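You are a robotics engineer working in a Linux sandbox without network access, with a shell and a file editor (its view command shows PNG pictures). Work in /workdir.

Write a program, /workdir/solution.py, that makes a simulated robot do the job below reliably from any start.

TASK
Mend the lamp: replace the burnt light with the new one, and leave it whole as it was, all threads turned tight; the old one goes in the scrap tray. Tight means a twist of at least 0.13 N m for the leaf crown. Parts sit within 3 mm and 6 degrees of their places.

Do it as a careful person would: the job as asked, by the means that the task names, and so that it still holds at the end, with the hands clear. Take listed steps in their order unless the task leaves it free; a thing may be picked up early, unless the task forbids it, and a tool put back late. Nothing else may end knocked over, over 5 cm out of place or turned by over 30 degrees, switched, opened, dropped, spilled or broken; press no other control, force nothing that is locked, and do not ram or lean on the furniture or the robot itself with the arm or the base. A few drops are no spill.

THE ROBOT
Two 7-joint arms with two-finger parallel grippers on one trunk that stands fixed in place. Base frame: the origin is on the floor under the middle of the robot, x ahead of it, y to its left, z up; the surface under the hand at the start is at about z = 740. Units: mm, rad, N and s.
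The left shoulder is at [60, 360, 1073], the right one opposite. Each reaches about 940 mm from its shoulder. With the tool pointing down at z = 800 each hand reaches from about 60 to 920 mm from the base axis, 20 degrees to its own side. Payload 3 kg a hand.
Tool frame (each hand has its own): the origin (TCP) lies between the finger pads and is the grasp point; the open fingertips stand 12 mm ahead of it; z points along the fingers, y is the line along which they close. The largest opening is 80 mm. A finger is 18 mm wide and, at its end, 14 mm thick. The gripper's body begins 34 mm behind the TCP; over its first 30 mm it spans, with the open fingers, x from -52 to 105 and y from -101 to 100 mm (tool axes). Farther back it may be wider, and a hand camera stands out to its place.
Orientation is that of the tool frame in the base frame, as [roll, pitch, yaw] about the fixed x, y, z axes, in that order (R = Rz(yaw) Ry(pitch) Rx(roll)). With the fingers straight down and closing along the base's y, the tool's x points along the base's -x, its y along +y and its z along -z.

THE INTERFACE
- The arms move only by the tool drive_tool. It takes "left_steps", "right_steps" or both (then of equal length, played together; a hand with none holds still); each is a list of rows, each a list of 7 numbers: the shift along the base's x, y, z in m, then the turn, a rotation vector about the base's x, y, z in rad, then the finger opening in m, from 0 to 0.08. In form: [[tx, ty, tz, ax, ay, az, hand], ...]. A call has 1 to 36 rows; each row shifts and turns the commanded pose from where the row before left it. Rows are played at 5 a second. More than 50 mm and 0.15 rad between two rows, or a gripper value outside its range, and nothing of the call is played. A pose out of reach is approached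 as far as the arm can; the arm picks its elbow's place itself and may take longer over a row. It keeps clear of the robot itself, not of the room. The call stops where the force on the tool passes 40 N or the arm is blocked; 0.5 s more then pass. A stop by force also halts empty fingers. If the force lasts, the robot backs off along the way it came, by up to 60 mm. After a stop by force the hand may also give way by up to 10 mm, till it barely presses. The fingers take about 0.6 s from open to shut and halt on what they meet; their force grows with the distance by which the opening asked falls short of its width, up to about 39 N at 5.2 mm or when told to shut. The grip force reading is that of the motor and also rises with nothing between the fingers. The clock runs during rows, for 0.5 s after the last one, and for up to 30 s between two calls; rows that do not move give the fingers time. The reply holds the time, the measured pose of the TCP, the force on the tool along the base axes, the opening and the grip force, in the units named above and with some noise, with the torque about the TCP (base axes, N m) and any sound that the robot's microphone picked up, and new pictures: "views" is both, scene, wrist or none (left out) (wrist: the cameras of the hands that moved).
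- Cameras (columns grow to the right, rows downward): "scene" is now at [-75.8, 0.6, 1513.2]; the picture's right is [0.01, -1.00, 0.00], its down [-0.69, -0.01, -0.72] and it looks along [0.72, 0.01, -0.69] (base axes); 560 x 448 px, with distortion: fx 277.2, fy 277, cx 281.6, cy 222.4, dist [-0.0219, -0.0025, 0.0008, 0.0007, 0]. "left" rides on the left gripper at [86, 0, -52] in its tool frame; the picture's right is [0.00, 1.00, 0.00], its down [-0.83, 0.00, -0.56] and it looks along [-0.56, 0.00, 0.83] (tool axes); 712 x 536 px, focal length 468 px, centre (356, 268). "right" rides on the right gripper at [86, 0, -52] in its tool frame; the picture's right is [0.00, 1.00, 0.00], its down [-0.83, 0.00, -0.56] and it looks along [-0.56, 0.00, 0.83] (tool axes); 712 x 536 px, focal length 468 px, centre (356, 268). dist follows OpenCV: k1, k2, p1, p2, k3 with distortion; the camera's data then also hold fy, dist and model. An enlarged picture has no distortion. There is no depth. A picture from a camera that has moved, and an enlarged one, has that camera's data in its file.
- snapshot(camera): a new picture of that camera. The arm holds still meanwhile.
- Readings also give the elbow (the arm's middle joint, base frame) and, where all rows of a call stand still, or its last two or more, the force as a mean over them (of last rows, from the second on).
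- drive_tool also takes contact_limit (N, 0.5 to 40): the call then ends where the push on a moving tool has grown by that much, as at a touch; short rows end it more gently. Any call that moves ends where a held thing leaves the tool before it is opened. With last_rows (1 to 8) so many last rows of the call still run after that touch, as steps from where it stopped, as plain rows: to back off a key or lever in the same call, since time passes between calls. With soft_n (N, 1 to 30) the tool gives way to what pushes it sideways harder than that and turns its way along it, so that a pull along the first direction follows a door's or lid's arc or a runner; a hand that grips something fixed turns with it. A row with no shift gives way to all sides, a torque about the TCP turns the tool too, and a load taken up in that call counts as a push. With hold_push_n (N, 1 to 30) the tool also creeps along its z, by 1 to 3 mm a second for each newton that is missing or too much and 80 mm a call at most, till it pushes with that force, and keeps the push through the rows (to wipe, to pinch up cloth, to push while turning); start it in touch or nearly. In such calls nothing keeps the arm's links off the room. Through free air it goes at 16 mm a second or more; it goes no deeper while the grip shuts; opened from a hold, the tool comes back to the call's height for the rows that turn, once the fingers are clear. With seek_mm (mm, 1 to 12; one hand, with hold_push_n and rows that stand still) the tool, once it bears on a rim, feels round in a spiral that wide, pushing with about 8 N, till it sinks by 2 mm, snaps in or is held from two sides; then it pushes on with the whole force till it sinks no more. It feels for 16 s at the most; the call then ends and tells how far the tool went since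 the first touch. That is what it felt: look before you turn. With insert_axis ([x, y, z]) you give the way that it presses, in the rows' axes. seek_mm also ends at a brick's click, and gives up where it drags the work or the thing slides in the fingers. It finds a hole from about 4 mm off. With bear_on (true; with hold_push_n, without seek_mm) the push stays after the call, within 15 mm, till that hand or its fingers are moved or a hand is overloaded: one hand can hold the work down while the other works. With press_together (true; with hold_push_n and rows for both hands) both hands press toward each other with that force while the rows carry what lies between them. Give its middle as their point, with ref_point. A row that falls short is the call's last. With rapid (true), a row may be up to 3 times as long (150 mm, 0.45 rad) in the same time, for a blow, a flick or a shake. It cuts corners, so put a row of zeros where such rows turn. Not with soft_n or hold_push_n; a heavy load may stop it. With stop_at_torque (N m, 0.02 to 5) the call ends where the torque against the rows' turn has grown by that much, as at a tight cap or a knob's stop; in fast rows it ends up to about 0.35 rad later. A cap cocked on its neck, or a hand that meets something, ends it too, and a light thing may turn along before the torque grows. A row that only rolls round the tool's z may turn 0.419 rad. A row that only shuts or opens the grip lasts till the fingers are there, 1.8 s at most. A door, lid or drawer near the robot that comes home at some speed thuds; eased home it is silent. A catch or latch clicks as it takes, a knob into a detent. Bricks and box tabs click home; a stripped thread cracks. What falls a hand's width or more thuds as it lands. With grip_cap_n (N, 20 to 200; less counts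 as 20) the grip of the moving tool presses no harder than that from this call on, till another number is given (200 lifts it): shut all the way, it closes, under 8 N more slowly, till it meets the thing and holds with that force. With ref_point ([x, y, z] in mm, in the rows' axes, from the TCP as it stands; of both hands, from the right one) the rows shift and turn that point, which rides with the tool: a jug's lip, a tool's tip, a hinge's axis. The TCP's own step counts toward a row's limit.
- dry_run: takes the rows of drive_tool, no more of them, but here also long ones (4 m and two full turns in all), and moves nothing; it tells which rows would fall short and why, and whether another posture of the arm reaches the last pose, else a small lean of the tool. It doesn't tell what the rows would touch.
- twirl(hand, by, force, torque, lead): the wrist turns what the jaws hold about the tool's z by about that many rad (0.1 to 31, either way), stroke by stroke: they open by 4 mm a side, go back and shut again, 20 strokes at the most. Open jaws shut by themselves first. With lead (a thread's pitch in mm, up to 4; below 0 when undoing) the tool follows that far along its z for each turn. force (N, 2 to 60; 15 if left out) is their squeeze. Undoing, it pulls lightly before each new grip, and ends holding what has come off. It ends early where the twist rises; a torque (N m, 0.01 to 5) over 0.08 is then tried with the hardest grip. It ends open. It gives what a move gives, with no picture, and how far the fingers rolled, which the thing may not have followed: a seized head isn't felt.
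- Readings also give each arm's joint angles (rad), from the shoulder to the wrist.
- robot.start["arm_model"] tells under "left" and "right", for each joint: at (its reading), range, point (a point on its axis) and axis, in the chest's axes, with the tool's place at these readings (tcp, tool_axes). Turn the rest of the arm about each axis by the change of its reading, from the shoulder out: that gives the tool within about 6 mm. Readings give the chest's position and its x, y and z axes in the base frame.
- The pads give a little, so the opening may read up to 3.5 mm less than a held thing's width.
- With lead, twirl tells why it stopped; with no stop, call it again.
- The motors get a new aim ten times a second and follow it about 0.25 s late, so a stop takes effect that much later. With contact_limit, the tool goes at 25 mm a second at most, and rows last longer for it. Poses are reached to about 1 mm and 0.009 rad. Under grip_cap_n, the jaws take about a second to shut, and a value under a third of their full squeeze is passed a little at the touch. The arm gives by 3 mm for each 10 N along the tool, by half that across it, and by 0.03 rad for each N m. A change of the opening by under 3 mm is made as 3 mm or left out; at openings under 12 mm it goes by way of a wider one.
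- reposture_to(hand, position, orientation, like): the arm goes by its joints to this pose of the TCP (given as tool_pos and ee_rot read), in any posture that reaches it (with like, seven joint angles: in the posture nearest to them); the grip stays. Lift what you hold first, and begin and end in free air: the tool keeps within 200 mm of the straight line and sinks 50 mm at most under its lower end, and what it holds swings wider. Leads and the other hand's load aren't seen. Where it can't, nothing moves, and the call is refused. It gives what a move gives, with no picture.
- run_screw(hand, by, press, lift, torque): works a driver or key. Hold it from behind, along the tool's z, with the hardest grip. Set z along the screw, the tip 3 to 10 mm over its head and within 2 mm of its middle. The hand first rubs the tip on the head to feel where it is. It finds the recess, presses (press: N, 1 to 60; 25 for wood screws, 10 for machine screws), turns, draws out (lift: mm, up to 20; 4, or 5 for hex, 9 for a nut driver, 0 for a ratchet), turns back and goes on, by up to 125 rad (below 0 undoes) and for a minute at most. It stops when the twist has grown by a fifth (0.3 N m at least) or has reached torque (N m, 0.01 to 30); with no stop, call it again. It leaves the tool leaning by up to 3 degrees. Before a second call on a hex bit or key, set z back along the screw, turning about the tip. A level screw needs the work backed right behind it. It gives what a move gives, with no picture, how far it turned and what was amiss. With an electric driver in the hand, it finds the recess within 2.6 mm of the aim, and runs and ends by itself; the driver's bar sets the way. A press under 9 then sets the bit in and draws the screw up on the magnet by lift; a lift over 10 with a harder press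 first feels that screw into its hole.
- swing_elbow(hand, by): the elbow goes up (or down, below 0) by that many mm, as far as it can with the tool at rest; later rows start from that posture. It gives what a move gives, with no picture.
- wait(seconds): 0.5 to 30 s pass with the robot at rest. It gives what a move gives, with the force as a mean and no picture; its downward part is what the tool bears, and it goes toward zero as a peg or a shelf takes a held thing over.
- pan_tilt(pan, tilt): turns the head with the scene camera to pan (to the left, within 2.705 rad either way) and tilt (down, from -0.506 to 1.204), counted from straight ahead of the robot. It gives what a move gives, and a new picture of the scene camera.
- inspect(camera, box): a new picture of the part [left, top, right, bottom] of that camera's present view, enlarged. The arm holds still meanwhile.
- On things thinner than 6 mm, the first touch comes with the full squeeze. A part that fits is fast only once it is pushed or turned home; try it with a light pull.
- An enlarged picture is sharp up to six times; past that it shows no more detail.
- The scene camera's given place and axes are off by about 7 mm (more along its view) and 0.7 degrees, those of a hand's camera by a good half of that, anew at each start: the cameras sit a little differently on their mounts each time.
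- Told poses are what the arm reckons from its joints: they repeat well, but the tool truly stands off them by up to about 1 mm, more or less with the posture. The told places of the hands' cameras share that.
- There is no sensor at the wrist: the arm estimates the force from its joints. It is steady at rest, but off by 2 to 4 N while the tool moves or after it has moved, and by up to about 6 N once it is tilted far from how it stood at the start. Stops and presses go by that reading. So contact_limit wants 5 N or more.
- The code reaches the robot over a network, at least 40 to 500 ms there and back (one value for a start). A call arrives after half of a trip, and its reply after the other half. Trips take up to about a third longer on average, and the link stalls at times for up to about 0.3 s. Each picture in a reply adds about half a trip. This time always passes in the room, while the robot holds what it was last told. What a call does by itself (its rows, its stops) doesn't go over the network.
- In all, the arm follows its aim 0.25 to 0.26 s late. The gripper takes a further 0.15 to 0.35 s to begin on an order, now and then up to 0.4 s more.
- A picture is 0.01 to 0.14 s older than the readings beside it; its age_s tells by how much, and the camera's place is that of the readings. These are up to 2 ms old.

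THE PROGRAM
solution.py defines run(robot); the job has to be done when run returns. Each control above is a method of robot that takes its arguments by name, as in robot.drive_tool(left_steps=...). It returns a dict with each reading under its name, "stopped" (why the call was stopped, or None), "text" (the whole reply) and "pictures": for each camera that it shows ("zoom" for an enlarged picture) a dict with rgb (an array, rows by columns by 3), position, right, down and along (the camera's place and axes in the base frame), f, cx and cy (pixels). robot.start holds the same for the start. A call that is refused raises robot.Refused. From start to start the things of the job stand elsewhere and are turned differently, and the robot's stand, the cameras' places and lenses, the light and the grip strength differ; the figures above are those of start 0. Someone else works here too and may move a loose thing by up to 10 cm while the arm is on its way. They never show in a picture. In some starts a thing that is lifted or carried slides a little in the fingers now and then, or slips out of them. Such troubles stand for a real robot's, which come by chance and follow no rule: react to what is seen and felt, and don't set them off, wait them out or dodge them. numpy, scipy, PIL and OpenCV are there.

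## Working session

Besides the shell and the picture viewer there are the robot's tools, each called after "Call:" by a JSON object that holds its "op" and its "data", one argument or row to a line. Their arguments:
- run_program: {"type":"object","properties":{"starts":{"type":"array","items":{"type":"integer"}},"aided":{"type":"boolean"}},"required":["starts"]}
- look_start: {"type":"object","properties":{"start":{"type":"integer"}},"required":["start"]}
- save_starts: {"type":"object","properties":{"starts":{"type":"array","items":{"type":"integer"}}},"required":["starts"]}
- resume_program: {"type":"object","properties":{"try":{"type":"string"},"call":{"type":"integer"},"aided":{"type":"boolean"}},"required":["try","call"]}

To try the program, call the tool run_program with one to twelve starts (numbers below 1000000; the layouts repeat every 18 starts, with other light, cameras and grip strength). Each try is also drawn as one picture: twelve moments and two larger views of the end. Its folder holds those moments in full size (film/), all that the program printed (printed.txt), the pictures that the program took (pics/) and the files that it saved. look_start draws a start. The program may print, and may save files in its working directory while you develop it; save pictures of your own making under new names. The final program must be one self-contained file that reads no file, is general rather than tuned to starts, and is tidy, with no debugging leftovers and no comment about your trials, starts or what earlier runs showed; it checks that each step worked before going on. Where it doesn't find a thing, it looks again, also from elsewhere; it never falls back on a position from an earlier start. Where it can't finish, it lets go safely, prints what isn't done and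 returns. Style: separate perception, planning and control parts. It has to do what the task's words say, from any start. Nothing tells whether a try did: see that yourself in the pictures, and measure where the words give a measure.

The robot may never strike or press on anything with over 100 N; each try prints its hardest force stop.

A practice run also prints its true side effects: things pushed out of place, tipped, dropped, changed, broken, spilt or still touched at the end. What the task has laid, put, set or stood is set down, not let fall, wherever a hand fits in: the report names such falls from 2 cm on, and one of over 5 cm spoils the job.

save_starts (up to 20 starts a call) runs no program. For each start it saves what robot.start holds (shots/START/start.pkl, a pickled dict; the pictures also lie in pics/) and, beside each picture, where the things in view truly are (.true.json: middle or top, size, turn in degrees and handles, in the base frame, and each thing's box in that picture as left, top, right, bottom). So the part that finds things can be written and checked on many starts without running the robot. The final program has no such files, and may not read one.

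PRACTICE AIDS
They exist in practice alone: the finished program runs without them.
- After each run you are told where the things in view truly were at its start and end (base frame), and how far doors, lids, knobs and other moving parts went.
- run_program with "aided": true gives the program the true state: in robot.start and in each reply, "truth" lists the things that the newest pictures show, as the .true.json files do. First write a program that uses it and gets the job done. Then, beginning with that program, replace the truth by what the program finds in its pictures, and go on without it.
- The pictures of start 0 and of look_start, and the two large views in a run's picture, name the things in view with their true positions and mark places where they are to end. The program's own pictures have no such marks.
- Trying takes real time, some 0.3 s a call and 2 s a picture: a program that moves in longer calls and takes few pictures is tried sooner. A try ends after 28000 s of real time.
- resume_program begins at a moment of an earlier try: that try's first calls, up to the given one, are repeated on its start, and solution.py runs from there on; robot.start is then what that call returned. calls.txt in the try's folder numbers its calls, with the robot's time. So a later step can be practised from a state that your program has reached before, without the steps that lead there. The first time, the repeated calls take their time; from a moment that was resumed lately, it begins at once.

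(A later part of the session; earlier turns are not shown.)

```bash
cd /workdir && cat src/p5_plan.py
```

```text
# ======================================================================================
# Planning
#
# A posture is (x, y, z, azimuth, lean). The fingers close along a level line and point down, leaning
# toward the azimuth; the hand's camera is on that side too.
# ======================================================================================

@dataclass(frozen=True)
class Hold:
    """How a part is best held, and what of it has to be centred on its way down the rod."""
    tips: float         # height of the fingertips over its underside
    lean: float
    hole: float = 0.0   # height of its closest fit over its underside


HOLDS = {CROWN: Hold(5.0, 0.0), COLLAR: Hold(5.8, 0.2, 7.0), SHADE: Hold(46.0, 0.3, 30.0), DIFFUSER: Hold(44.5, 0.6, 58.0),
         BURNT_LIGHT: Hold(2.2, 0.7, 7.0), NEW_LIGHT: Hold(2.8, 0.6, 7.0)}
NUDGES = [radius * heading(way) for radius, ways in ((0, 2), (1.3, 6), (2.6, 9))
          for way in np.linspace(0, 2 * np.pi, ways, endpoint=False)]        # where to feel for the rod's tip
CLEAR_Z = 915.0         # with the TCP this high, the fingers are above the whole lamp
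FREE_Z = 1020.0         # with the TCP this high, the hand may stray from its path
LOOKING_DOWN = 0.62     # the lean at which the camera looks straight down
STROKE = 4.6            # how far the wrist turns the crown with one grip
UPPER_ARM, FOREARM = 326.6, 392.8
CAMERA_PLACE = np.array([86.0, 0.0, -52.0])


def resting_height(part):
    return part.seat + THREAD_LENGTH * (part is CROWN)


def posture_at(place, azimuth, lean):
    return np.array([*place, azimuth, lean], float)


def moved(posture, shift):
    return posture + [*shift, 0, 0]


def at_height(posture, z):
    return moved(posture, (z - posture[2]) * UP)


def tool_pose(posture):
    return Pose(posture[:3], turn_by(posture[3] * UP) @ turn_by([0, -posture[4], 0]) * [1, -1, -1])


def tip_depth(lean):
    """How far the fingertips reach under the TCP."""
    return 12 * np.cos(lean) + 9 * abs(np.sin(lean))


@lru_cache
def hand_boxes(gap):
    """The hand, with a little to spare around its body, as rounded boxes: middles, half sizes, roundings."""
    boxes = [(0, 0, -67, 22, 103, 35, 8), (-41, 0, -63, 13, 18, 20, 3), (93, 0, -64, 20, 18, 19, 12),
             (52, 0, -84, 30, 10, 14, 8), (0, 0, -180, 50, 50, 80, 30)]
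    for side in (-1, 1):
        boxes += [(0, side * (gap / 2 + 7), 3, 9, 7, 9, 1), (0, side * (gap / 2 + 17), -20, 10, 9, 14, 6)]
    boxes = np.array(boxes, float)
    return boxes[:, :3], boxes[:, 3:6] - boxes[:, 6:], boxes[:, 6]


def hand_depth(lean):
    """How far the whole hand reaches under the TCP."""
    middles, halves, roundings = hand_boxes(0)
    down = np.array([-np.sin(lean), 0, np.cos(lean)])
    return (middles @ down + halves @ abs(down) + roundings).max()


def hand_distance(points, gap):
    """How far points (in the tool's frame) are from the hand."""
    middles, halves, roundings = hand_boxes(gap)
    beyond = abs(points[:, None] - middles) - halves
    return (np.linalg.norm(np.maximum(beyond, 0), axis=2) + np.minimum(beyond.max(2), 0) - roundings).min(1)


@lru_cache
def hand_skin(gap):
    """Points all over the hand, in the tool's frame."""
    points = []
    for middle, half, rounding in zip(*hand_boxes(gap)):
        lattice = np.array(list(itertools.product(*(np.linspace(-1, 1, int(size / 5) + 2) for size in half))))
        outward = np.trunc(lattice)
        points.append((middle + half * lattice + rounding * unit(outward))[outward.any(1)])
    return np.concatenate(points)


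class Reach:
    """What postures an arm can take."""

    def __init__(self, side):
        self.sign = 1 if side == "left" else -1
        self.shoulder = np.array([60.0, 360.0 * self.sign, 1073.0])
        self.home = posture_at((400, 500 * self.sign, 1090), 1.2 * self.sign, 0)

    def radial(self, place):
        return np.arctan2(*(place[:2] - self.shoulder[:2])[::-1])

    def distance(self, places):
        return np.linalg.norm(places[..., :2] - self.shoulder[:2], axis=-1)

    def neutral(self, place, turned, lean):
        """A posture high up, toward a place, where the upper arm stands upright and every joint can swing round."""
        azimuth = self.radial(place) + self.sign * turned
        middle = standing(self.shoulder + 530 * heading(self.radial(place)), FREE_Z).place
        return posture_at(middle + 100 * np.sin(lean) * heading(azimuth), azimuth, lean)

    def turned(self, posture):
        """How far the hand is turned outward from straight ahead."""
        return self.sign * (posture[3] - self.radial(posture))

    def wrist(self, tool):
        """Where the forearm ends, and how far the hand is rolled against it."""
        arm = (tool.at(-207) - self.shoulder) @ tool.turn
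        return tool.outward(-88 * unit(arm * [1, 1, 0]) - 207 * UP), self.sign * np.arctan2(arm[1], arm[0])

    def unwound(self, posture):
        """The same pose, with the azimuth that lies within the wrist's range."""
        middle = self.radial(posture) + 2.35 * self.sign
        return posture_at(posture[:3], middle + wrapped(posture[3] - middle), posture[4])

    def allows(self, posture, spare=0.0):
        """Whether the arm is long enough, and its wrist bends and rolls far enough."""
        tool = tool_pose(posture)
        wrist, roll = self.wrist(tool)
        turned, span = self.turned(posture), np.linalg.norm(wrist - self.shoulder)
        if not 300 < span < UPPER_ARM + FOREARM - spare:
            return False
        forearm = np.arccos(min((FOREARM ** 2 + span ** 2 - UPPER_ARM ** 2) / (2 * FOREARM * span), 1)) + 0.21
        bend = np.arccos(unit(wrist - self.shoulder) @ tool.axis) - forearm
        return bend > -0.53 + spare / 150 and abs(turned + wrapped(roll - turned) - 2.35) < 2.78 - spare / 60

    def clearance(self, posture, gap, cloud, floor=TABLE_Z):
        """The room that the hand and the wrist leave to a cloud of points and to the floor under them."""
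        tool = tool_pose(posture)
        wrist, near = self.wrist(tool)[0], tool.inward(cloud)
        near = near[((near - [30, 0, -110]) ** 2).sum(1) < 210 ** 2]
        hinge = unit(np.cross(wrist - tool.place, tool.axis))
        from_hinge = cloud - wrist - np.clip((cloud - wrist) @ hinge, -70, 70)[:, None] * hinge
        return min(hand_distance(near, gap).min(initial=50), tool.place[2] - hand_depth(posture[4]) - floor,
                   np.linalg.norm(from_hinge, axis=1).min() - 64, wrist[2] - 68 - floor)


class World:
    """Where everything was last seen."""

    def __init__(self):
        self.foot = self.tray = None
        self.parts = {}         # the poses of the parts that are at rest
        self.missing = {}       # about where those are that have to be looked for
        self.grid = level_grid((250, -700), (1200, 900), 8, TABLE_Z)
        self.room = np.zeros(self.grid.shape[:2])       # distance to the mat's edge or to a strange thing
        self.strangers = np.array([[2000.0, 0, TABLE_Z]])

    @property
    def rod(self):
        return standing(self.foot.place, FOOT_TOP)

    def on_rod(self, pose):
        return np.hypot(*(pose.place - self.foot.place)[:2]) < 14 and pose.tilt < 0.6

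    def seated(self, part):
        """Whether a part is as far down the rod as it goes without being turned."""
        pose = self.parts.get(part)
        return pose is not None and self.on_rod(pose) and pose.place[2] < resting_height(part) + (6 if part.seat == FOOT_TOP else 3)

    def above(self, part):
        """The parts that stand higher on the rod than this one, from the top down."""
        tops = {other: pose.at(other.height)[2] for other, pose in self.parts.items() if self.on_rod(pose)}
        return sorted((other for other in tops if tops[other] > tops.get(part, np.inf)), key=tops.get, reverse=True)

    def in_tray(self, part):
        if part not in self.parts:
            return False
        middle = self.tray.inward(self.parts[part].at(part.height / 2))
        return TRAY.covers(middle, -8) and middle[2] < TRAY.height

    def put(self, part, pose):
        self.parts[part] = pose
        self.missing.pop(part, None)

    def settle(self, part, pose):
        """Note a part that was let go in that pose: off the rod, it bears on the ground under it."""
        pose = at_rest(part, pose)
        fall = pose.outward(part.skin)[:, 2].min() - self.floor(pose.at(part.height / 2), 1)[0, 0, 2]
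        self.put(part, pose.shifted(-fall * UP) if abs(fall) < 10 and not self.on_rod(pose) else pose)

    def lose(self, part, near=None):
        self.missing[part] = self.parts.pop(part).at(part.height / 2) if near is None else near

    def shun(self, place):
        """Take a place on the mat for no longer bare."""
        self.room = np.minimum(self.room, np.linalg.norm((self.grid - place)[..., :2], axis=-1) + 1)

    def move_tray(self, tray):
        """Note where the tray is now; what lies in it has gone along."""
        for part in filter(self.in_tray, list(self.parts)):
            self.parts[part] = self.parts[part].shifted(tray.place - self.tray.place)
        self.tray = tray

    def cleats(self):
        return [(CLEAT, self.foot @ place) for place in CLEAT_PLACES]

    def map_table(self, bare):
        """Take all that is neither bare mat nor a known thing for something tall."""
        for block, pose, margin in ((FOOT, self.foot, 45), (TRAY, self.tray, 30)):
            bare = bare | block.covers(pose.inward(self.grid), margin)
        bare = cv2.morphologyEx(bare.astype(np.uint8), cv2.MORPH_OPEN, np.ones((3, 3)))
        regions = cv2.connectedComponents(bare, connectivity=4)[1]
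        mat = (regions == regions[FOOT.covers(self.foot.inward(self.grid))][0]).astype(np.uint8)
        mat = cv2.morphologyEx(mat, cv2.MORPH_CLOSE, np.ones((7, 7)))
        table = cv2.erode(cv2.fillConvexPoly(np.zeros_like(mat), cv2.convexHull(cv2.findNonZero(mat)), 1), np.ones((9, 9)))
        behind = self.grid[..., 0] > self.foot.place[0]
        border = (cv2.dilate(mat, np.ones((3, 3))) > mat) & ((table > 0) | behind & (abs(self.grid[..., 1] - self.foot.place[1]) < 250))
        self.room = 8 * cv2.distanceTransform(mat, cv2.DIST_L2, 5)
        self.strangers = (self.grid[border][::2] + np.arange(0, 280, 25)[:, None, None] * UP).reshape(-1, 3)

    def cloud(self):
        """Points on everything that a hand has to keep clear of."""
        points = [self.strangers] + [pose.outward(part.skin * [scale, scale, 1])
                                     for part, pose in self.parts.items() for scale in (0.5, 1)]
        if self.foot is not None:
            top = level_grid((-50, -50), (51, 51), 10, FOOT_TOP - TABLE_Z).reshape(-1, 3)
            points += [self.foot.outward(top), self.rod.outward(ROD.skin)]
            points += [pose.outward(cleat.edges()[0][::2]) for cleat, pose in self.cleats()]
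        if self.tray is not None:
            points += [self.tray.outward(TRAY.edges()[0] * scale) for scale in ([1, 1, 1], [0.9, 0.88, 1], [0.88, 0.86, 0.5])]
        return np.concatenate(points)

    def room_at(self, places):
        cells = np.clip(np.round((places - self.grid[0, 0])[..., :2] / 8), 0, np.array(self.room.shape) - 1).astype(int)
        return self.room[cells[..., 0], cells[..., 1]]

    def floor(self, middle, reach):
        """A 4 mm grid of the places around a point where a part could rest; the others have no height."""
        floor = level_grid(middle[:2] - reach, middle[:2] + reach, 4, TABLE_Z)
        grounds = [FOOT.covers(self.foot.inward(floor), 6), TRAY.covers(self.tray.inward(floor)), self.room_at(floor) > 0]
        floor[..., 2] = np.select(grounds, [FOOT_TOP, TRAY_FLOOR, TABLE_Z], np.nan)
        return floor


def path_through(postures, step=35.0):
    """Postures along straight stretches, no farther apart than a row may go."""
    path = []
    for start, end in itertools.pairwise(postures):
        rows = int(np.ceil(max(np.linalg.norm((end - start)[:3]) / step, np.hypot(*(end - start)[3:]) / 0.13) - 0.02))
        path += list(np.linspace(start, end, rows + 1)[1:])
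    return path or [postures[-1]]


def nearest_on_path(poses, place):
    """The pose on a straight path that is nearest to a place."""
    start, stretch = poses[0].place, poses[-1].place - poses[0].place
    share = np.clip((place - start) @ stretch / max(stretch @ stretch, 1e-9), 0, 1)
    return Pose(start + share * stretch, poses[round(share * (len(poses) - 1))].turn)


def routes(reach, start, goal, gap, cloud, load):
    """Free paths between two postures, the roomiest and shortest first. Load is (part, pose in hand) or None."""
    def room(posture):
        free = reach.clearance(posture, gap, cloud)
        if load is not None:
            part, pose = load[0], tool_pose(posture) @ load[1]
            points = pose.inward(cloud)
            beside, beyond = np.hypot(*points.T[:2]) - part.radius, abs(points[:, 2] - part.height / 2) - part.height / 2
            free = min(free, np.maximum(beside, beyond).min(), pose.outward(part.skin)[:, 2].min() - TABLE_Z)
        return free

    def roomy(posture, widening):
        """The path may be as narrow as its ends only over or near them."""
        return room(posture) > min(20, *(free - 3 + widening * np.hypot(*(posture - end)[:2]) for end, free in ends))

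    def approaches(end, z):
        """The ways from an end to a level: none, straight, or to where the upright hand can spin freely."""
        place = tool_pose(end).at(-100) * [1, 1, 0] + z * UP
        place += (np.clip(reach.distance(place), 460, 660) - reach.distance(place)) * heading(reach.radial(place))
        upright = posture_at(place, end[3] + reach.radial(place) - reach.radial(end), 0)
        return [[], [at_height(end, z)], [upright], [at_height(end, min(z, end[2] + 40)), upright], [at_height(end, z), upright]]

    ends = [(start, room(start)), (goal, room(goal))]
    ways = [[start, *out, *back[::-1], goal] for z in (max(start[2], goal[2]), 850, 900, 950, 1010)
            for out, back in itertools.product(approaches(start, z), approaches(goal, z))]
    ways = {np.round(path_through(way)).tobytes(): way for way in ways}
    for widening, key in itertools.product((0.2, 0.02), sorted(ways, key=len)):
        if key in ways:
            path = path_through(ways[key])
            reached = itertools.dropwhile(lambda allowed: not allowed, (reach.allows(posture, -4) for posture in path))
            if all(reached) and all(roomy(posture, widening) for posture in path_through(ways[key], 15)):
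                del ways[key]
                yield path


def opening_for(part):
    return min(80, round(2 * part.radius) + 18)


def between_pads(in_hand):
    """A part's pose in the tool's frame, once the pads have centred and squared it."""
    return Pose(in_hand.place * [1, 0, 1], turn_by(swing(in_hand.axis, unit(in_hand.axis * [1, 0, 1]))) @ in_hand.turn)


def at_rest(part, pose):
    """The pose that a part rocks into when it is let go, bearing on its lowest point."""
    skin = pose.outward(part.skin)
    axis = np.sign(pose.axis[2]) * UP if np.sin(pose.tilt) < 0.5 else unit(pose.axis * [1, 1, 0])
    return pose.turned(swing(pose.axis, axis), skin[skin[:, 2].argmin()])


def upright_lean(in_hand):
    """The lean at which a held part is upright."""
    return np.arctan2(in_hand.axis[0], -in_hand.axis[2])


def rests(part, in_hand):
    """The ways to set a held part on the table, the most upright and gentle first: (penalty, lean)."""
    for fall, quarters, short in itertools.product((0, 8), (0, 1, -1, 2), (0, 0.1, 0.2, 0.3)):
        lean = wrapped(upright_lean(in_hand) + quarters * np.pi / 2)
        lean -= short * np.sign(lean)
        if -0.85 < lean < 1.05 and short < (0.25 if quarters else 0.35):
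            pose = tool_pose(posture_at((0, 0, 0), 0, lean)) @ in_hand
            if -pose.outward(part.skin)[:, 2].min() > hand_depth(lean) + 1 - fall:
                yield 6 * abs(quarters) + 8 * short + 2 * fall, lean


def grips(reach, part, pose, cloud, misses):
    """Free postures to take a part by, with their costs, the best first.

    A fallen part is taken so as to right it, and grips like those that missed come late.
    """
    hold, radial, options = HOLDS[part], reach.radial(pose.place), []
    level = np.sin(pose.tilt) < 0.15
    lying_way = np.arctan2(pose.axis[1], pose.axis[0])
    leans = np.arange(0, 0.9, 0.1) if pose.tilt < 0.15 else np.arange(-0.8, 1.05, 0.1)
    for way, lean, higher, aside in itertools.product([radial] if level else [lying_way, lying_way + np.pi],
                                                      leans, (0, 2, 4), (0, 3, -3, 6)):
        turn = tool_pose(posture_at((0, 0, 0), way, lean)).turn
        end = pose if pose.axis @ turn[:, 2] < 0 else upside_down(part, pose)
        slant = np.arctan2(end.axis @ turn[:, 0], -end.axis @ turn[:, 2])
        tips = hold.tips if end is pose else {COLLAR: 2.2, CROWN: 30}.get(part, hold.tips)
        back = np.copysign(aside + 4.5 * abs(np.sin(slant)), slant) * unit(np.cross(turn[:, 1], end.axis))
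        place = end.at(tips + higher + tip_depth(slant)) + back
        penalty, _ = next(rests(part, Pose(place, turn).inverse() @ pose), (30, 0))
        cost = penalty + 0.4 * higher + 0.3 * abs(aside) + 2 * abs(slant - hold.lean) / (1 + 3 * (pose.tilt > 0.15))
        for spin in np.arange(-12, 12) * np.pi / 12 if level else [0]:
            posture = reach.unwound(posture_at(Pose(place).turned(spin * UP, pose.place).place, way + spin, lean))
            if abs(slant) < 1.2:
                missed = sum(np.linalg.norm((posture - miss) * [1, 1, 1, 50, 0]) < 25 for miss in misses)
                options.append((cost + 0.3 * abs(posture[3] - radial) + 10 * missed, posture))
    beside = cloud[np.hypot(*pose.inward(cloud).T[:2]) > part.radius + 0.5]
    for cost, posture in sorted(options, key=lambda option: option[0]):
        if (reach.allows(posture) and reach.clearance(posture, round(2 * part.radius), beside) > 1
                and all(reach.clearance(moved(posture, rise * UP), opening_for(part), cloud) > 1 for rise in (0, 15, 35))):
            yield cost, posture


def hovering(grip, world):
    """The posture over a grip from which the hand comes down on it."""
    return at_height(grip, max(grip[2] + 50, (ROD_TOP + 25) * FOOT.covers(world.foot.inward(grip[:3]))))


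def on_crown(reach, rod, crown, wound):
    """The posture around the crown with the tool's axis on the rod's, wound that far counterclockwise into a stroke."""
    place = standing(rod.place, crown.place[2] + HOLDS[CROWN].tips + tip_depth(0)).place
    return posture_at(place, reach.radial(place) + min(reach.sign, 0) * STROKE + wound, 0)


def screwed(posture, rod, angle, pitch=THREAD_PITCH):
    """The posture that follows the crown along its thread by an angle; counterclockwise undoes it."""
    place = Pose(posture[:3]).turned(angle * UP, rod.place).at(pitch * angle / (2 * np.pi))
    return posture_at(place, posture[3] + angle, posture[4])


def screw_path(posture, rod, angle, pitch=THREAD_PITCH):
    rows = int(abs(angle) / (0.13 if abs(posture[4]) > 1e-6 else 0.38)) + 1
    return [screwed(posture, rod, angle * (row + 1) / rows, pitch) for row in range(rows)]


def carrying(in_hand, azimuth, lean, point, place):
    """The posture that brings a point of a held part (in its own frame) to a place."""
    return posture_at(place - (tool_pose(posture_at((0, 0, 0), azimuth, lean)) @ in_hand).outward(point), azimuth, lean)


def threading(part, in_hand, azimuth, rod, z):
    """The posture that holds a part upright on the rod's axis, with its underside at that height."""
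    hole, lean = HOLDS[part].hole, 0.0 if part is CROWN else upright_lean(in_hand)
    return carrying(in_hand, azimuth, lean, hole * UP, standing(rod.place, z + hole).place)


def threading_azimuths(reach, part, in_hand, world):
    """The azimuths at which a part, held as it is, can be brought all the way down the rod."""
    cloud = world.cloud()
    azimuths = reach.radial(world.rod.place) + reach.sign * np.array([0, 0.3, 0.6, 1.0, 1.5])
    for azimuth in [on_crown(reach, world.rod, world.rod, STROKE)[3]] if part is CROWN else azimuths:
        low, high = (threading(part, in_hand, azimuth, world.rod, z) for z in (resting_height(part), ROD_TOP + 12))
        if part is CROWN and (abs(upright_lean(in_hand)) > 0.06 or np.hypot(*(low[:2] - world.rod.place[:2])) > 4):
            return
        if (-0.3 < low[4] < 1 and reach.allows(high, -4) and reach.allows(low, -4) and low[2] - tip_depth(low[4]) > FOOT_TOP + 1
                and reach.clearance(low, opening_for(part), cloud) > 0):
            yield azimuth


def placements(reach, part, in_hand, spots, cloud):
    """Free postures that set a held part down on one of the spots, as upright and as straight ahead as can be."""
    for (_, lean), spin, spot in itertools.product(rests(part, in_hand), (0, 0.3, -0.3, 0.7, 1.4, np.pi, 2.2, 4.6), spots):
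        azimuth = reach.radial(spot) + reach.sign * (spin + np.pi * (lean < -0.2))
        posture = carrying(in_hand, azimuth, lean, part.height / 2 * UP, spot)
        lowest = min((tool_pose(posture) @ in_hand).outward(part.skin)[:, 2].min(), posture[2] - hand_depth(lean) - 1.1)
        posture = reach.unwound(moved(posture, (spot[2] - lowest) * UP))
        if (reach.allows(posture, 8) and reach.allows(moved(posture, 50 * UP))
                and reach.clearance(posture, opening_for(part), cloud) > 1):
            yield posture


def parking_spots(world, part, reaches, near, reserved):
    """Roomy spots on the bare mat, in easy reach of those arms and, if can be, out of the way of later work."""
    spots, room = (values[::3, ::3][world.room[::3, ::3] > 60] for values in (world.grid, world.room))
    rooms = [room - 50, np.linalg.norm(spots - world.foot.place, axis=1) - 100, np.linalg.norm(spots - world.tray.place, axis=1) - 70]
    rooms += [np.linalg.norm((spots - pose.at(other.height / 2))[:, :2], axis=1) - 45 for other, pose in world.parts.items()]
    room = np.min(rooms + [190 - abs(reach.distance(spots) - 600) for reach in reaches], 0)
    costs = np.linalg.norm((spots - near)[:, :2], axis=1) - 12 * np.minimum(room, 65)
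    sites = [world.rod, world.tray, *(pose for other, pose in world.parts.items() if other not in STACK)]
    reserved = reserved + [(reaches[-1], posture_at(site.place + 16 * UP, reaches[-1].radial(site.place), 0.65)) for site in sites]
    costs += [300 * sum(reach.clearance(posture, 46, spot + part.skin[::3], floor=0) < 15 for reach, posture in reserved)
              if free > 30 else 2000 for spot, free in zip(spots, room)]
    return spots[costs.argsort()[:12]]


def tray_spots(tray):
    shifts = disc(20, 10)
    return [tray.outward(shift) + (TRAY_FLOOR - TABLE_Z) * UP for shift in sorted(shifts, key=np.linalg.norm) if abs(shift[1]) < 15]


def backed_off(posture):
    return moved(posture, 60 * UP - 70 * heading(posture[3]))


def press_postures(holder, pull, world):
    """Postures that put one fingertip on the foot, across from a hand that holds the burnt light; the easiest first."""
    cloud, options = world.cloud(), []
    for apart, aside, side in itertools.product(np.arange(2.3, 3.5, 0.15), (0, -0.15, 0.15), (-1, 1)):
        way, outward = pull[3] - apart * holder.sign, heading(pull[3] + aside)
        place = world.rod.at(tip_depth(0.8)) + 33 * outward + side * 47 * heading(way + np.pi / 2)
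        cost = wrapped(way - holder.radial(place)) ** 2 + 5 * abs(outward @ world.foot.turn).max()
        options.append((cost, holder.unwound(posture_at(place, way, 0.8))))
    for cost, press in sorted(options, key=lambda option: option[0]):
        if (holder.allows(press, 12) and holder.allows(backed_off(press), 6) and holder.clearance(moved(press, 5 * UP), 80, cloud) > 3
                and hand_distance(tool_pose(pull).inward(tool_pose(press).outward(hand_skin(80))), 28).min() > 7):
            yield cost, press


def pull_postures(puller, holder, world):
    """Pairs of postures, the easiest first: one hand around the burnt light, and the other holding the foot down."""
    rod, cloud, options = world.rod, world.cloud(), []
    for turn, lean in itertools.product(np.arange(-2.2, 0.1, 0.1), (0.72, 0.8)):
        way = puller.radial(rod.place) + turn * puller.sign
        pull = puller.unwound(posture_at(rod.at(HOLDS[BURNT_LIGHT].tips + tip_depth(lean)) - 3 * heading(way), way, lean))
        if (puller.allows(pull, 12) and puller.allows(hovering(pull, world), 12)
                and puller.clearance(pull, opening_for(BURNT_LIGHT), cloud) > 1):
            options += [(cost + turn ** 2 + 3 * lean, pull, press) for cost, press in itertools.islice(press_postures(holder, pull, world), 1)]
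    return [option[1:] for option in sorted(options, key=lambda option: option[0])]


def lookouts(reach, place, height, aside, cloud):
    """Free postures from which the camera, at that height over a place or higher, has it well in view."""
    azimuth = reach.radial(place)
    for higher, back in itertools.product((0, 40, 80), (0.2, 0.35, 0.5)):
        camera = place + (height + higher) * (UP - back * heading(azimuth) + aside * heading(azimuth + np.pi / 2))
        posture = carrying(Pose(np.zeros(3)), reach.radial(camera), LOOKING_DOWN + back - 0.2, CAMERA_PLACE, camera)
        if reach.allows(posture, 4) and reach.clearance(posture, 80, cloud) > 18:
            yield posture


def search_places(world, near):
    """Places to look at in turn: the likeliest one, then the whole mat from there outward."""
    places = world.grid[::20, ::30][world.room[::20, ::30] > 0]
    return [standing(near, TABLE_Z).place, *places[np.linalg.norm((places - near)[:, :2], axis=1).argsort()]]


def calibration_postures(reach, place):
    """Postures, well above everything, that show the mat around a place from many sides."""
    azimuth = reach.radial(place)
    middle = standing(place - 110 * heading(azimuth), 1000).place
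    return ([posture_at(middle, azimuth + reach.sign * turn, 0) for turn in (np.pi, np.pi / 2, 0)]
            + [posture_at(middle + aside * heading(azimuth + reach.sign * np.pi / 2) - 20 * UP, azimuth + 0.1 * reach.sign, LOOKING_DOWN)
               for aside in (110, -110)])
```

```bash
cd /workdir && cat src/p2_view.py src/p3_fit.py
```

```text
# ======================================================================================
# Perception
# ======================================================================================

FINGERS_ROW = 380       # the hand's own fingers show below this row of its camera's picture
FINGERTIPS = np.array([[8.0, -45.0, 10.4], [8.0, 45.0, 10.4]])      # on their edges, in the open hand's frame


def sample(image, pixels):
    """The image's values at a table of pixels."""
    if not pixels.size:
        return np.zeros(pixels.shape[:2] + image.shape[2:])
    return cv2.remap(image, np.nan_to_num(pixels).astype(np.float32), None, cv2.INTER_LINEAR,
                     borderMode=cv2.BORDER_REPLICATE)


class View:
    """A picture with its camera: where points of the room fall in it, and the other way round."""

    def __init__(self, picture, mount=np.zeros(6), balance=np.ones(3)):
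        self.rgb, self.balance = picture["rgb"], balance
        self.told = Pose(np.array(picture["position"], float),
                         np.array([picture["right"], picture["down"], picture["along"]], float).T)
        self.position = self.told.outward(mount[:3])
        self.axes = turn_by(mount[3:]) @ self.told.turn.T
        self.focal = np.array([picture["f"], picture.get("fy", picture["f"])], float)
        self.centre = np.array([picture["cx"], picture["cy"]], float) - 0.5
        self.radial = np.asarray(picture.get("dist", (0, 0)), float)[:2]
        self.size = np.array(self.rgb.shape[1::-1])
        self.known = {}         # round things, with their poses, that may hide others
        self.rough = False      # whether it shows no more than a silhouette

    def depth(self, points):
        return (points - self.position) @ self.axes[2]

    def project(self, points):
        local = (points - self.position) @ self.axes.T
        flat = local[..., :2] / np.maximum(local[..., 2:], 1.0)
        if self.radial.any():
            square = np.minimum((flat ** 2).sum(-1, keepdims=True), 3.0)
            flat = flat * (1 + self.radial[0] * square + self.radial[1] * square ** 2)
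        return flat * self.focal + self.centre

    def rays(self, pixels):
        flat = bent = (np.asarray(pixels, float) - self.centre) / self.focal
        for _ in range(4 * bool(self.radial.any())):
            square = (flat ** 2).sum(-1, keepdims=True)
            flat = bent / (1 + self.radial[0] * square + self.radial[1] * square ** 2)
        return np.concatenate([flat, np.ones_like(flat[..., :1])], -1) @ self.axes

    def on_level(self, pixels, z):
        rays = self.rays(pixels)
        return self.position + rays * ((z - self.position[2]) / np.minimum(rays[..., 2], -1e-3))[..., None]

    def inside(self, pixels, margin=0):
        return ((pixels >= margin) & (pixels <= self.size - 1 - margin)).all(-1)

    def colours(self, pixels):
        """The white-balanced colours at the pixels."""
        return sample(self.rgb, pixels) * self.balance.astype(np.float32)

    def shows(self, points, tint):
        """Which points of a table of points are seen in that tint."""
        pixels = self.project(points)
        return self.inside(pixels) & has_tint(self.colours(pixels), tint)

    def with_picture(self, rgb, rough=False):
        view = copy.copy(self)
        view.rgb, view.size, view.rough = rgb, np.array(rgb.shape[1::-1]), rough
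        view.__dict__.pop("grain", None)
        return view

    def knowing(self, known):
        view = copy.copy(self)
        view.known = known
        return view

    def above_fingers(self):
        return self.with_picture(self.rgb[:FINGERS_ROW])

    def silhouette(self, shape, others=(), smoothing=3):
        """The same view, showing only a soft mask of what has the shape's tint and is none of the others."""
        mask = has_tint(cv2.blur(self.rgb, (3, 3)) * self.balance, shape.tint).astype(np.uint8)
        for patch in itertools.starmap(self.patch, others):
            if mask[patch].sum() > 0.1 * patch.sum():
                mask[patch] = 0
        mask = cv2.medianBlur(cv2.morphologyEx(mask, cv2.MORPH_OPEN, np.ones((3, 3))), smoothing)
        cv2.drawContours(mask, cv2.findContours(mask, cv2.RETR_EXTERNAL, cv2.CHAIN_APPROX_SIMPLE)[0], -1, 1, cv2.FILLED)
        return self.with_picture(np.dstack([cv2.GaussianBlur(100 * mask.astype(np.float32), (0, 0), 2.0)] * 3), rough=True)

    def overlook(self, shape, pose):
        """Count the outline of a known thing as no edge."""
        outline = cv2.morphologyEx(self.patch(shape, pose).astype(np.uint8), cv2.MORPH_GRADIENT, np.ones((9, 9)))
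        self.grain[outline > 0] = 0

    def patch(self, shape, pose):
        """The mask of the pixels that a thing covers."""
        points, mask = pose.outward(shape.skin), np.zeros(self.rgb.shape[:2], np.uint8)
        if self.depth(points).min() > 20:
            cv2.fillConvexPoly(mask, cv2.convexHull(self.project(points).round().astype(np.int32)), 1)
        return mask > 0

    @cached_property
    def grain(self):
        """For each pixel, the way that an edge runs there (as a doubled angle), from 0 to 1 long."""
        smooth = cv2.GaussianBlur(self.rgb.astype(np.float32), (0, 0), 1.0)
        across, down = (cv2.Sobel(smooth, cv2.CV_32F, k, 1 - k, scale=0.125) for k in (1, 0))
        sums = np.dstack([(across ** 2 - down ** 2).sum(2), 2 * (across * down).sum(2), (across ** 2 + down ** 2).sum(2)])
        sums = cv2.GaussianBlur(sums, (0, 0), 0.8)
        return sums[..., :2] / (sums[..., 2:] + 25.0)


def level_grid(low, high, step, z):
    xs, ys = (np.arange(a, b, step) for a, b in zip(low, high))
    return np.stack([*np.meshgrid(xs, ys, indexing="ij"), np.full((len(xs), len(ys)), z)], -1)


def has_tint(colours, tint):
    red, green, blue = np.moveaxis(colours + 4.0, -1, 0)
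    return np.all([(low <= value) & (value <= high) for value, (low, high) in zip((red / green, blue / green, green), tint)], 0)


def white_balance(pictures):
    """The gains that give the mat, which fills most of the table, its usual colour."""
    grid, colours = level_grid((450, -250), (850, 450), 8, TABLE_Z), []
    for view in map(View, pictures):
        pixels = view.project(grid)
        colours.append(view.colours(pixels)[view.inside(pixels)])
    return np.array([80, 98, 120]) / np.median(np.concatenate(colours), 0)


def mat_texture(view, grid):
    """The mat's mottling laid flat on the grid, and where it is seen."""
    pixels = view.project(grid)
    colours = cv2.GaussianBlur(view.colours(pixels), (0, 0), 1.0)
    seen = (view.inside(pixels, 3) & has_tint(colours, MAT_TINT)).astype(np.uint8)
    seen = cv2.erode(cv2.morphologyEx(seen, cv2.MORPH_CLOSE, np.ones((5, 5))), np.ones((9, 9)))
    light = np.log(colours.sum(-1) + 10)
    return light - cv2.GaussianBlur(light, (0, 0), 4.0), seen


def match_mat(views, half=18, reach=24):
    """Pixel pairs that show the same spot of the mat: (first view, second view, pixels, pixels)."""
    middles = np.array([view.on_level(view.centre, TABLE_Z)[:2] for view in views])
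    low = middles.min(0) - 260
    grid = level_grid(low, middles.max(0) + 260, 1.0, TABLE_Z)
    maps = [mat_texture(view, grid) for view in views]
    whole = [cv2.erode(seen, np.ones((2 * half + 1,) * 2)) for _, seen in maps]
    wide, pairs = half + reach, []
    for a, b in itertools.combinations(range(len(views)), 2):
        spots = []
        for i, j in np.argwhere((whole[a] & whole[b])[wide:-wide:28, wide:-wide:28]) * 28 + wide:
            fit = cv2.matchTemplate(maps[b][0][i - wide:i + wide + 1, j - wide:j + wide + 1],
                                    maps[a][0][i - half:i + half + 1, j - half:j + half + 1], cv2.TM_CCOEFF_NORMED)
            u, v = np.unravel_index(fit.argmax(), fit.shape)
            if fit[u, v] > 0.6 and 0 < min(u, v) and max(u, v) < 2 * reach:
                spots.append([i, j, i + u - reach + peak_offset(*fit[u - 1:u + 2, v]),
                              j + v - reach + peak_offset(*fit[u, v - 1:v + 2])])
        if len(spots) >= 4:
            spots = np.array(spots).reshape(-1, 2, 2) + low
            spots = np.concatenate([spots, np.full((len(spots), 2, 1), TABLE_Z)], -1)
            pairs.append((a, b, views[a].project(spots[:, 0]), views[b].project(spots[:, 1])))
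    return pairs


def peak_offset(before, at, after):
    """Where a parabola through three even samples peaks, counted from the middle one."""
    return np.clip(0.5 * (after - before) / np.maximum(2 * at - before - after, 1e-9), -0.5, 0.5)


def fingertip_rows(views, tips):
    """The rows at which the edges of the open fingertips show, near where the last view expects those points."""
    pixels, steps = views[-1].project(tips), np.arange(-25, 25, 0.25)
    colours = np.median([view.colours(pixels[:, None] + steps[:, None] * [0, 1] + [aside, 0])
                         for view in views for aside in range(-8, 9, 2)], 0)
    return pixels[:, 1] + steps[4:-4][np.linalg.norm(colours[:, 8:] - colours[:, :-8], axis=-1).argmax(1)]


def calibrate_mount(pictures, tool, balance):
    """How a hand camera truly sits on its mount (shift and turn), or None if the pictures don't tell.

    The same spots of the flat mat must come out at the same place from every posture of the hand,
    and the fingertips must show where they are. The tool's pose is that of the last picture.
    """
    pairs, tips = match_mat([View(picture, balance=balance) for picture in pictures]), tool.outward(FINGERTIPS)
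    if len({index for pair in pairs for index in pair[:2]}) < 4:
        return None

    def views_for(unknown):
        return [View(picture, unknown[:6]) for picture in pictures]

    def misses(unknown, rows):
        views = views_for(unknown)

        def spot(view, pixels):
            near = view.on_level(pixels, TABLE_Z)[:, :2] - views[1].position[:2]
            return view.on_level(pixels, TABLE_Z + unknown[6] + near @ unknown[7:])[:, :2]

        gaps = [(spot(views[a], first) - spot(views[b], second)).ravel() for a, b, first, second in pairs]
        if rows is not None:
            gaps.append(80 * (views[-1].project(tips)[:, 1] - rows).mean(keepdims=True))
        return np.concatenate(gaps + [unknown * [0.05, 0.05, 0.05, 30, 30, 30, 1.0, 300, 300]])

    solve = partial(least_squares, misses, loss="soft_l1", f_scale=0.4, x_scale=[1] * 3 + [0.003] * 3 + [1] + [0.003] * 2)
    rough = solve(np.zeros(9), args=(None,)).x      # the mount, then the mat's height and slope
    fit = solve(rough, args=(fingertip_rows(views_for(rough), tips),))
    return fit.x[:6] if np.median(np.abs(fit.fun)) < 0.7 else None


@dataclass
class Fit:
    pose: Pose
    support: float      # grows with the length of edge that the pictures bear out
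    agreement: float    # the share of its edges that they bear out


def outline_in(view, shape, pose):
    """Points around a shape's silhouette, and its directions there (in the shape's own frame)."""
    pixels = view.project(pose.outward(shape.skin))
    hull = cv2.convexHull(pixels.astype(np.float32), returnPoints=False)[:, 0]
    hull = np.append(hull, hull[0])
    lengths = np.linalg.norm(np.diff(pixels[hull], axis=0), axis=1) * max(view.depth(pose.place), 1.0) / view.focal[0]
    around = np.append(0, np.cumsum(lengths))
    steps = np.arange(0.5, min(around[-1], 400), 1.6)
    points = np.stack([np.interp(steps, around, values) for values in shape.skin[hull].T], -1)
    return points, unit(np.diff(shape.skin[hull], axis=0))[np.searchsorted(around, steps) - 1]


def edges_in(view, shape, pose):
    """A shape's edge points in the room, with their pixels and the edge normals there."""
    points, directions = outline_in(view, shape, pose) if view.rough else shape.edges(pose.inward(view.position))
    points, directions = pose.outward(points), directions @ pose.turn.T
    for other, where in view.known.items():
        if other is not shape and np.hypot(*(where.place - pose.place)[:2]) < 120:
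            seen = ~other.hides(where.inward(points), where.inward(view.position))
            points, directions = points[seen], directions[seen]
    pixels = view.project(points)
    return points, pixels, unit(view.project(points + 0.1 * directions) - pixels)[:, ::-1] * [1, -1]


def edge_match(shape, pose, views, shifts=np.zeros((1, 3))):
    """How the pictures' edges follow the shape's, for each shift: the support and the agreement of a Fit."""
    total, count = 0.0, 0
    for view in views:
        points, _, normals = edges_in(view, shape, pose)
        pixels = view.project(points + shifts[:, None])
        wanted = np.stack([normals[:, 0] ** 2 - normals[:, 1] ** 2, 2 * normals[:, 0] * normals[:, 1]], -1)
        seen = view.inside(pixels)
        total, count = total + ((sample(view.grain, pixels) * wanted).sum(2) * seen).sum(1), count + seen.sum(1)
    return total - 0.2 * count, total / np.maximum(count, 25)


def nearest_edges(view, pixels, normals, reach):
    """For each pixel, how far along its normal the picture has an edge, and how clear that is (0 to 1)."""
    steps = np.arange(-reach - 1.5, reach + 1.6, 0.5)
    line = pixels[:, None] + steps[:, None] * normals[:, None]
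    along = (normals[:, ::-1] * [1, -1])[:, None]
    colours = sum(view.colours(line + k * along) for k in (-1.5, -0.5, 0.5, 1.5)) / 4
    slope = np.linalg.norm(colours[:, 4:] + colours[:, 3:-1] - colours[:, 1:-3] - colours[:, :-4], axis=-1) / 3
    before, at, after, steps = slope[:, :-2], slope[:, 1:-1], slope[:, 2:], steps[3:-3]
    clear = (at >= before) * (at >= after) * at ** 2 / (at ** 2 + 36.0)
    best = np.arange(len(at)), (clear * at ** 0.3 * np.exp(-(steps / reach) ** 2)).argmax(1)
    return steps[best[1]] + peak_offset(before[best], at[best], after[best]), clear[best] * view.inside(pixels, 4)


def leeway(shifts, turns=(0, 0, 0), axes=np.eye(3)):
    """How far a fit may move a pose along and about three axes: a row of shift and turn for each."""
    return np.kron(np.eye(2), axes.T) * np.concatenate([shifts, turns])[:, None]


def refine(shape, pose, views, play):
    """The pose near the given one at which the shape's edges lie on those in the pictures."""
    moved = np.zeros(len(play))
    for reach in (6, 4, 3, 2, 2):
        pivot, slopes, misses, weights = pose.at(shape.height / 2), [], [], []
        for view in views:
            points, pixels, normals = edges_in(view, shape, pose)
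            miss, clear = nearest_edges(view, pixels, normals, reach)
            motion = play[:, None, :3] + np.cross(play[:, None, 3:], points - pivot)
            slopes.append(((view.project(points + 0.01 * motion) - pixels) * normals).sum(-1).T / 0.01)
            misses.append(miss)
            weights.append(clear)
        slopes, misses, weights = map(np.concatenate, (slopes, misses, weights))
        step = np.zeros(len(play))
        for scale in (reach, reach / 2, reach / 4, reach / 4):
            trust = weights / (1 + ((misses - slopes @ step) / scale) ** 2)
            step = np.linalg.solve(slopes.T * trust @ slopes + np.eye(len(play)), slopes.T * trust @ misses - moved)
        moved += step
        pose = pose.turned(step @ play[:, 3:], pivot).shifted(step @ play[:, :3])
    return pose


def disc(reach, step, first=np.eye(3)[0], second=np.eye(3)[1]):
    """Shifts that cover a disc in the plane of two directions."""
    ticks = step * np.arange(-(reach // step), reach // step + 1)
    grid = np.stack(np.meshgrid(ticks, ticks), -1).reshape(-1, 2)
    return grid[np.hypot(*grid.T) <= reach] @ np.array([first, second])


def best_fit(shape, guesses, shifts, views, play, tries=2):
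    """The best fit that starts from one of the guesses, moved by one of the shifts."""
    scores = np.array([edge_match(shape, guess, views, shifts)[0] for guess in guesses])
    fits = []
    for _ in range(tries):
        guess, shift = np.unravel_index(scores.argmax(), scores.shape)
        scores[guess, np.linalg.norm(shifts - shifts[shift], axis=1) < 4] = -np.inf
        pose = refine(shape, guesses[guess].shifted(shifts[shift]), views, play)
        fits.append(Fit(pose, *np.ravel(edge_match(shape, pose, views))))
    return max(fits, key=lambda fit: fit.support)
```

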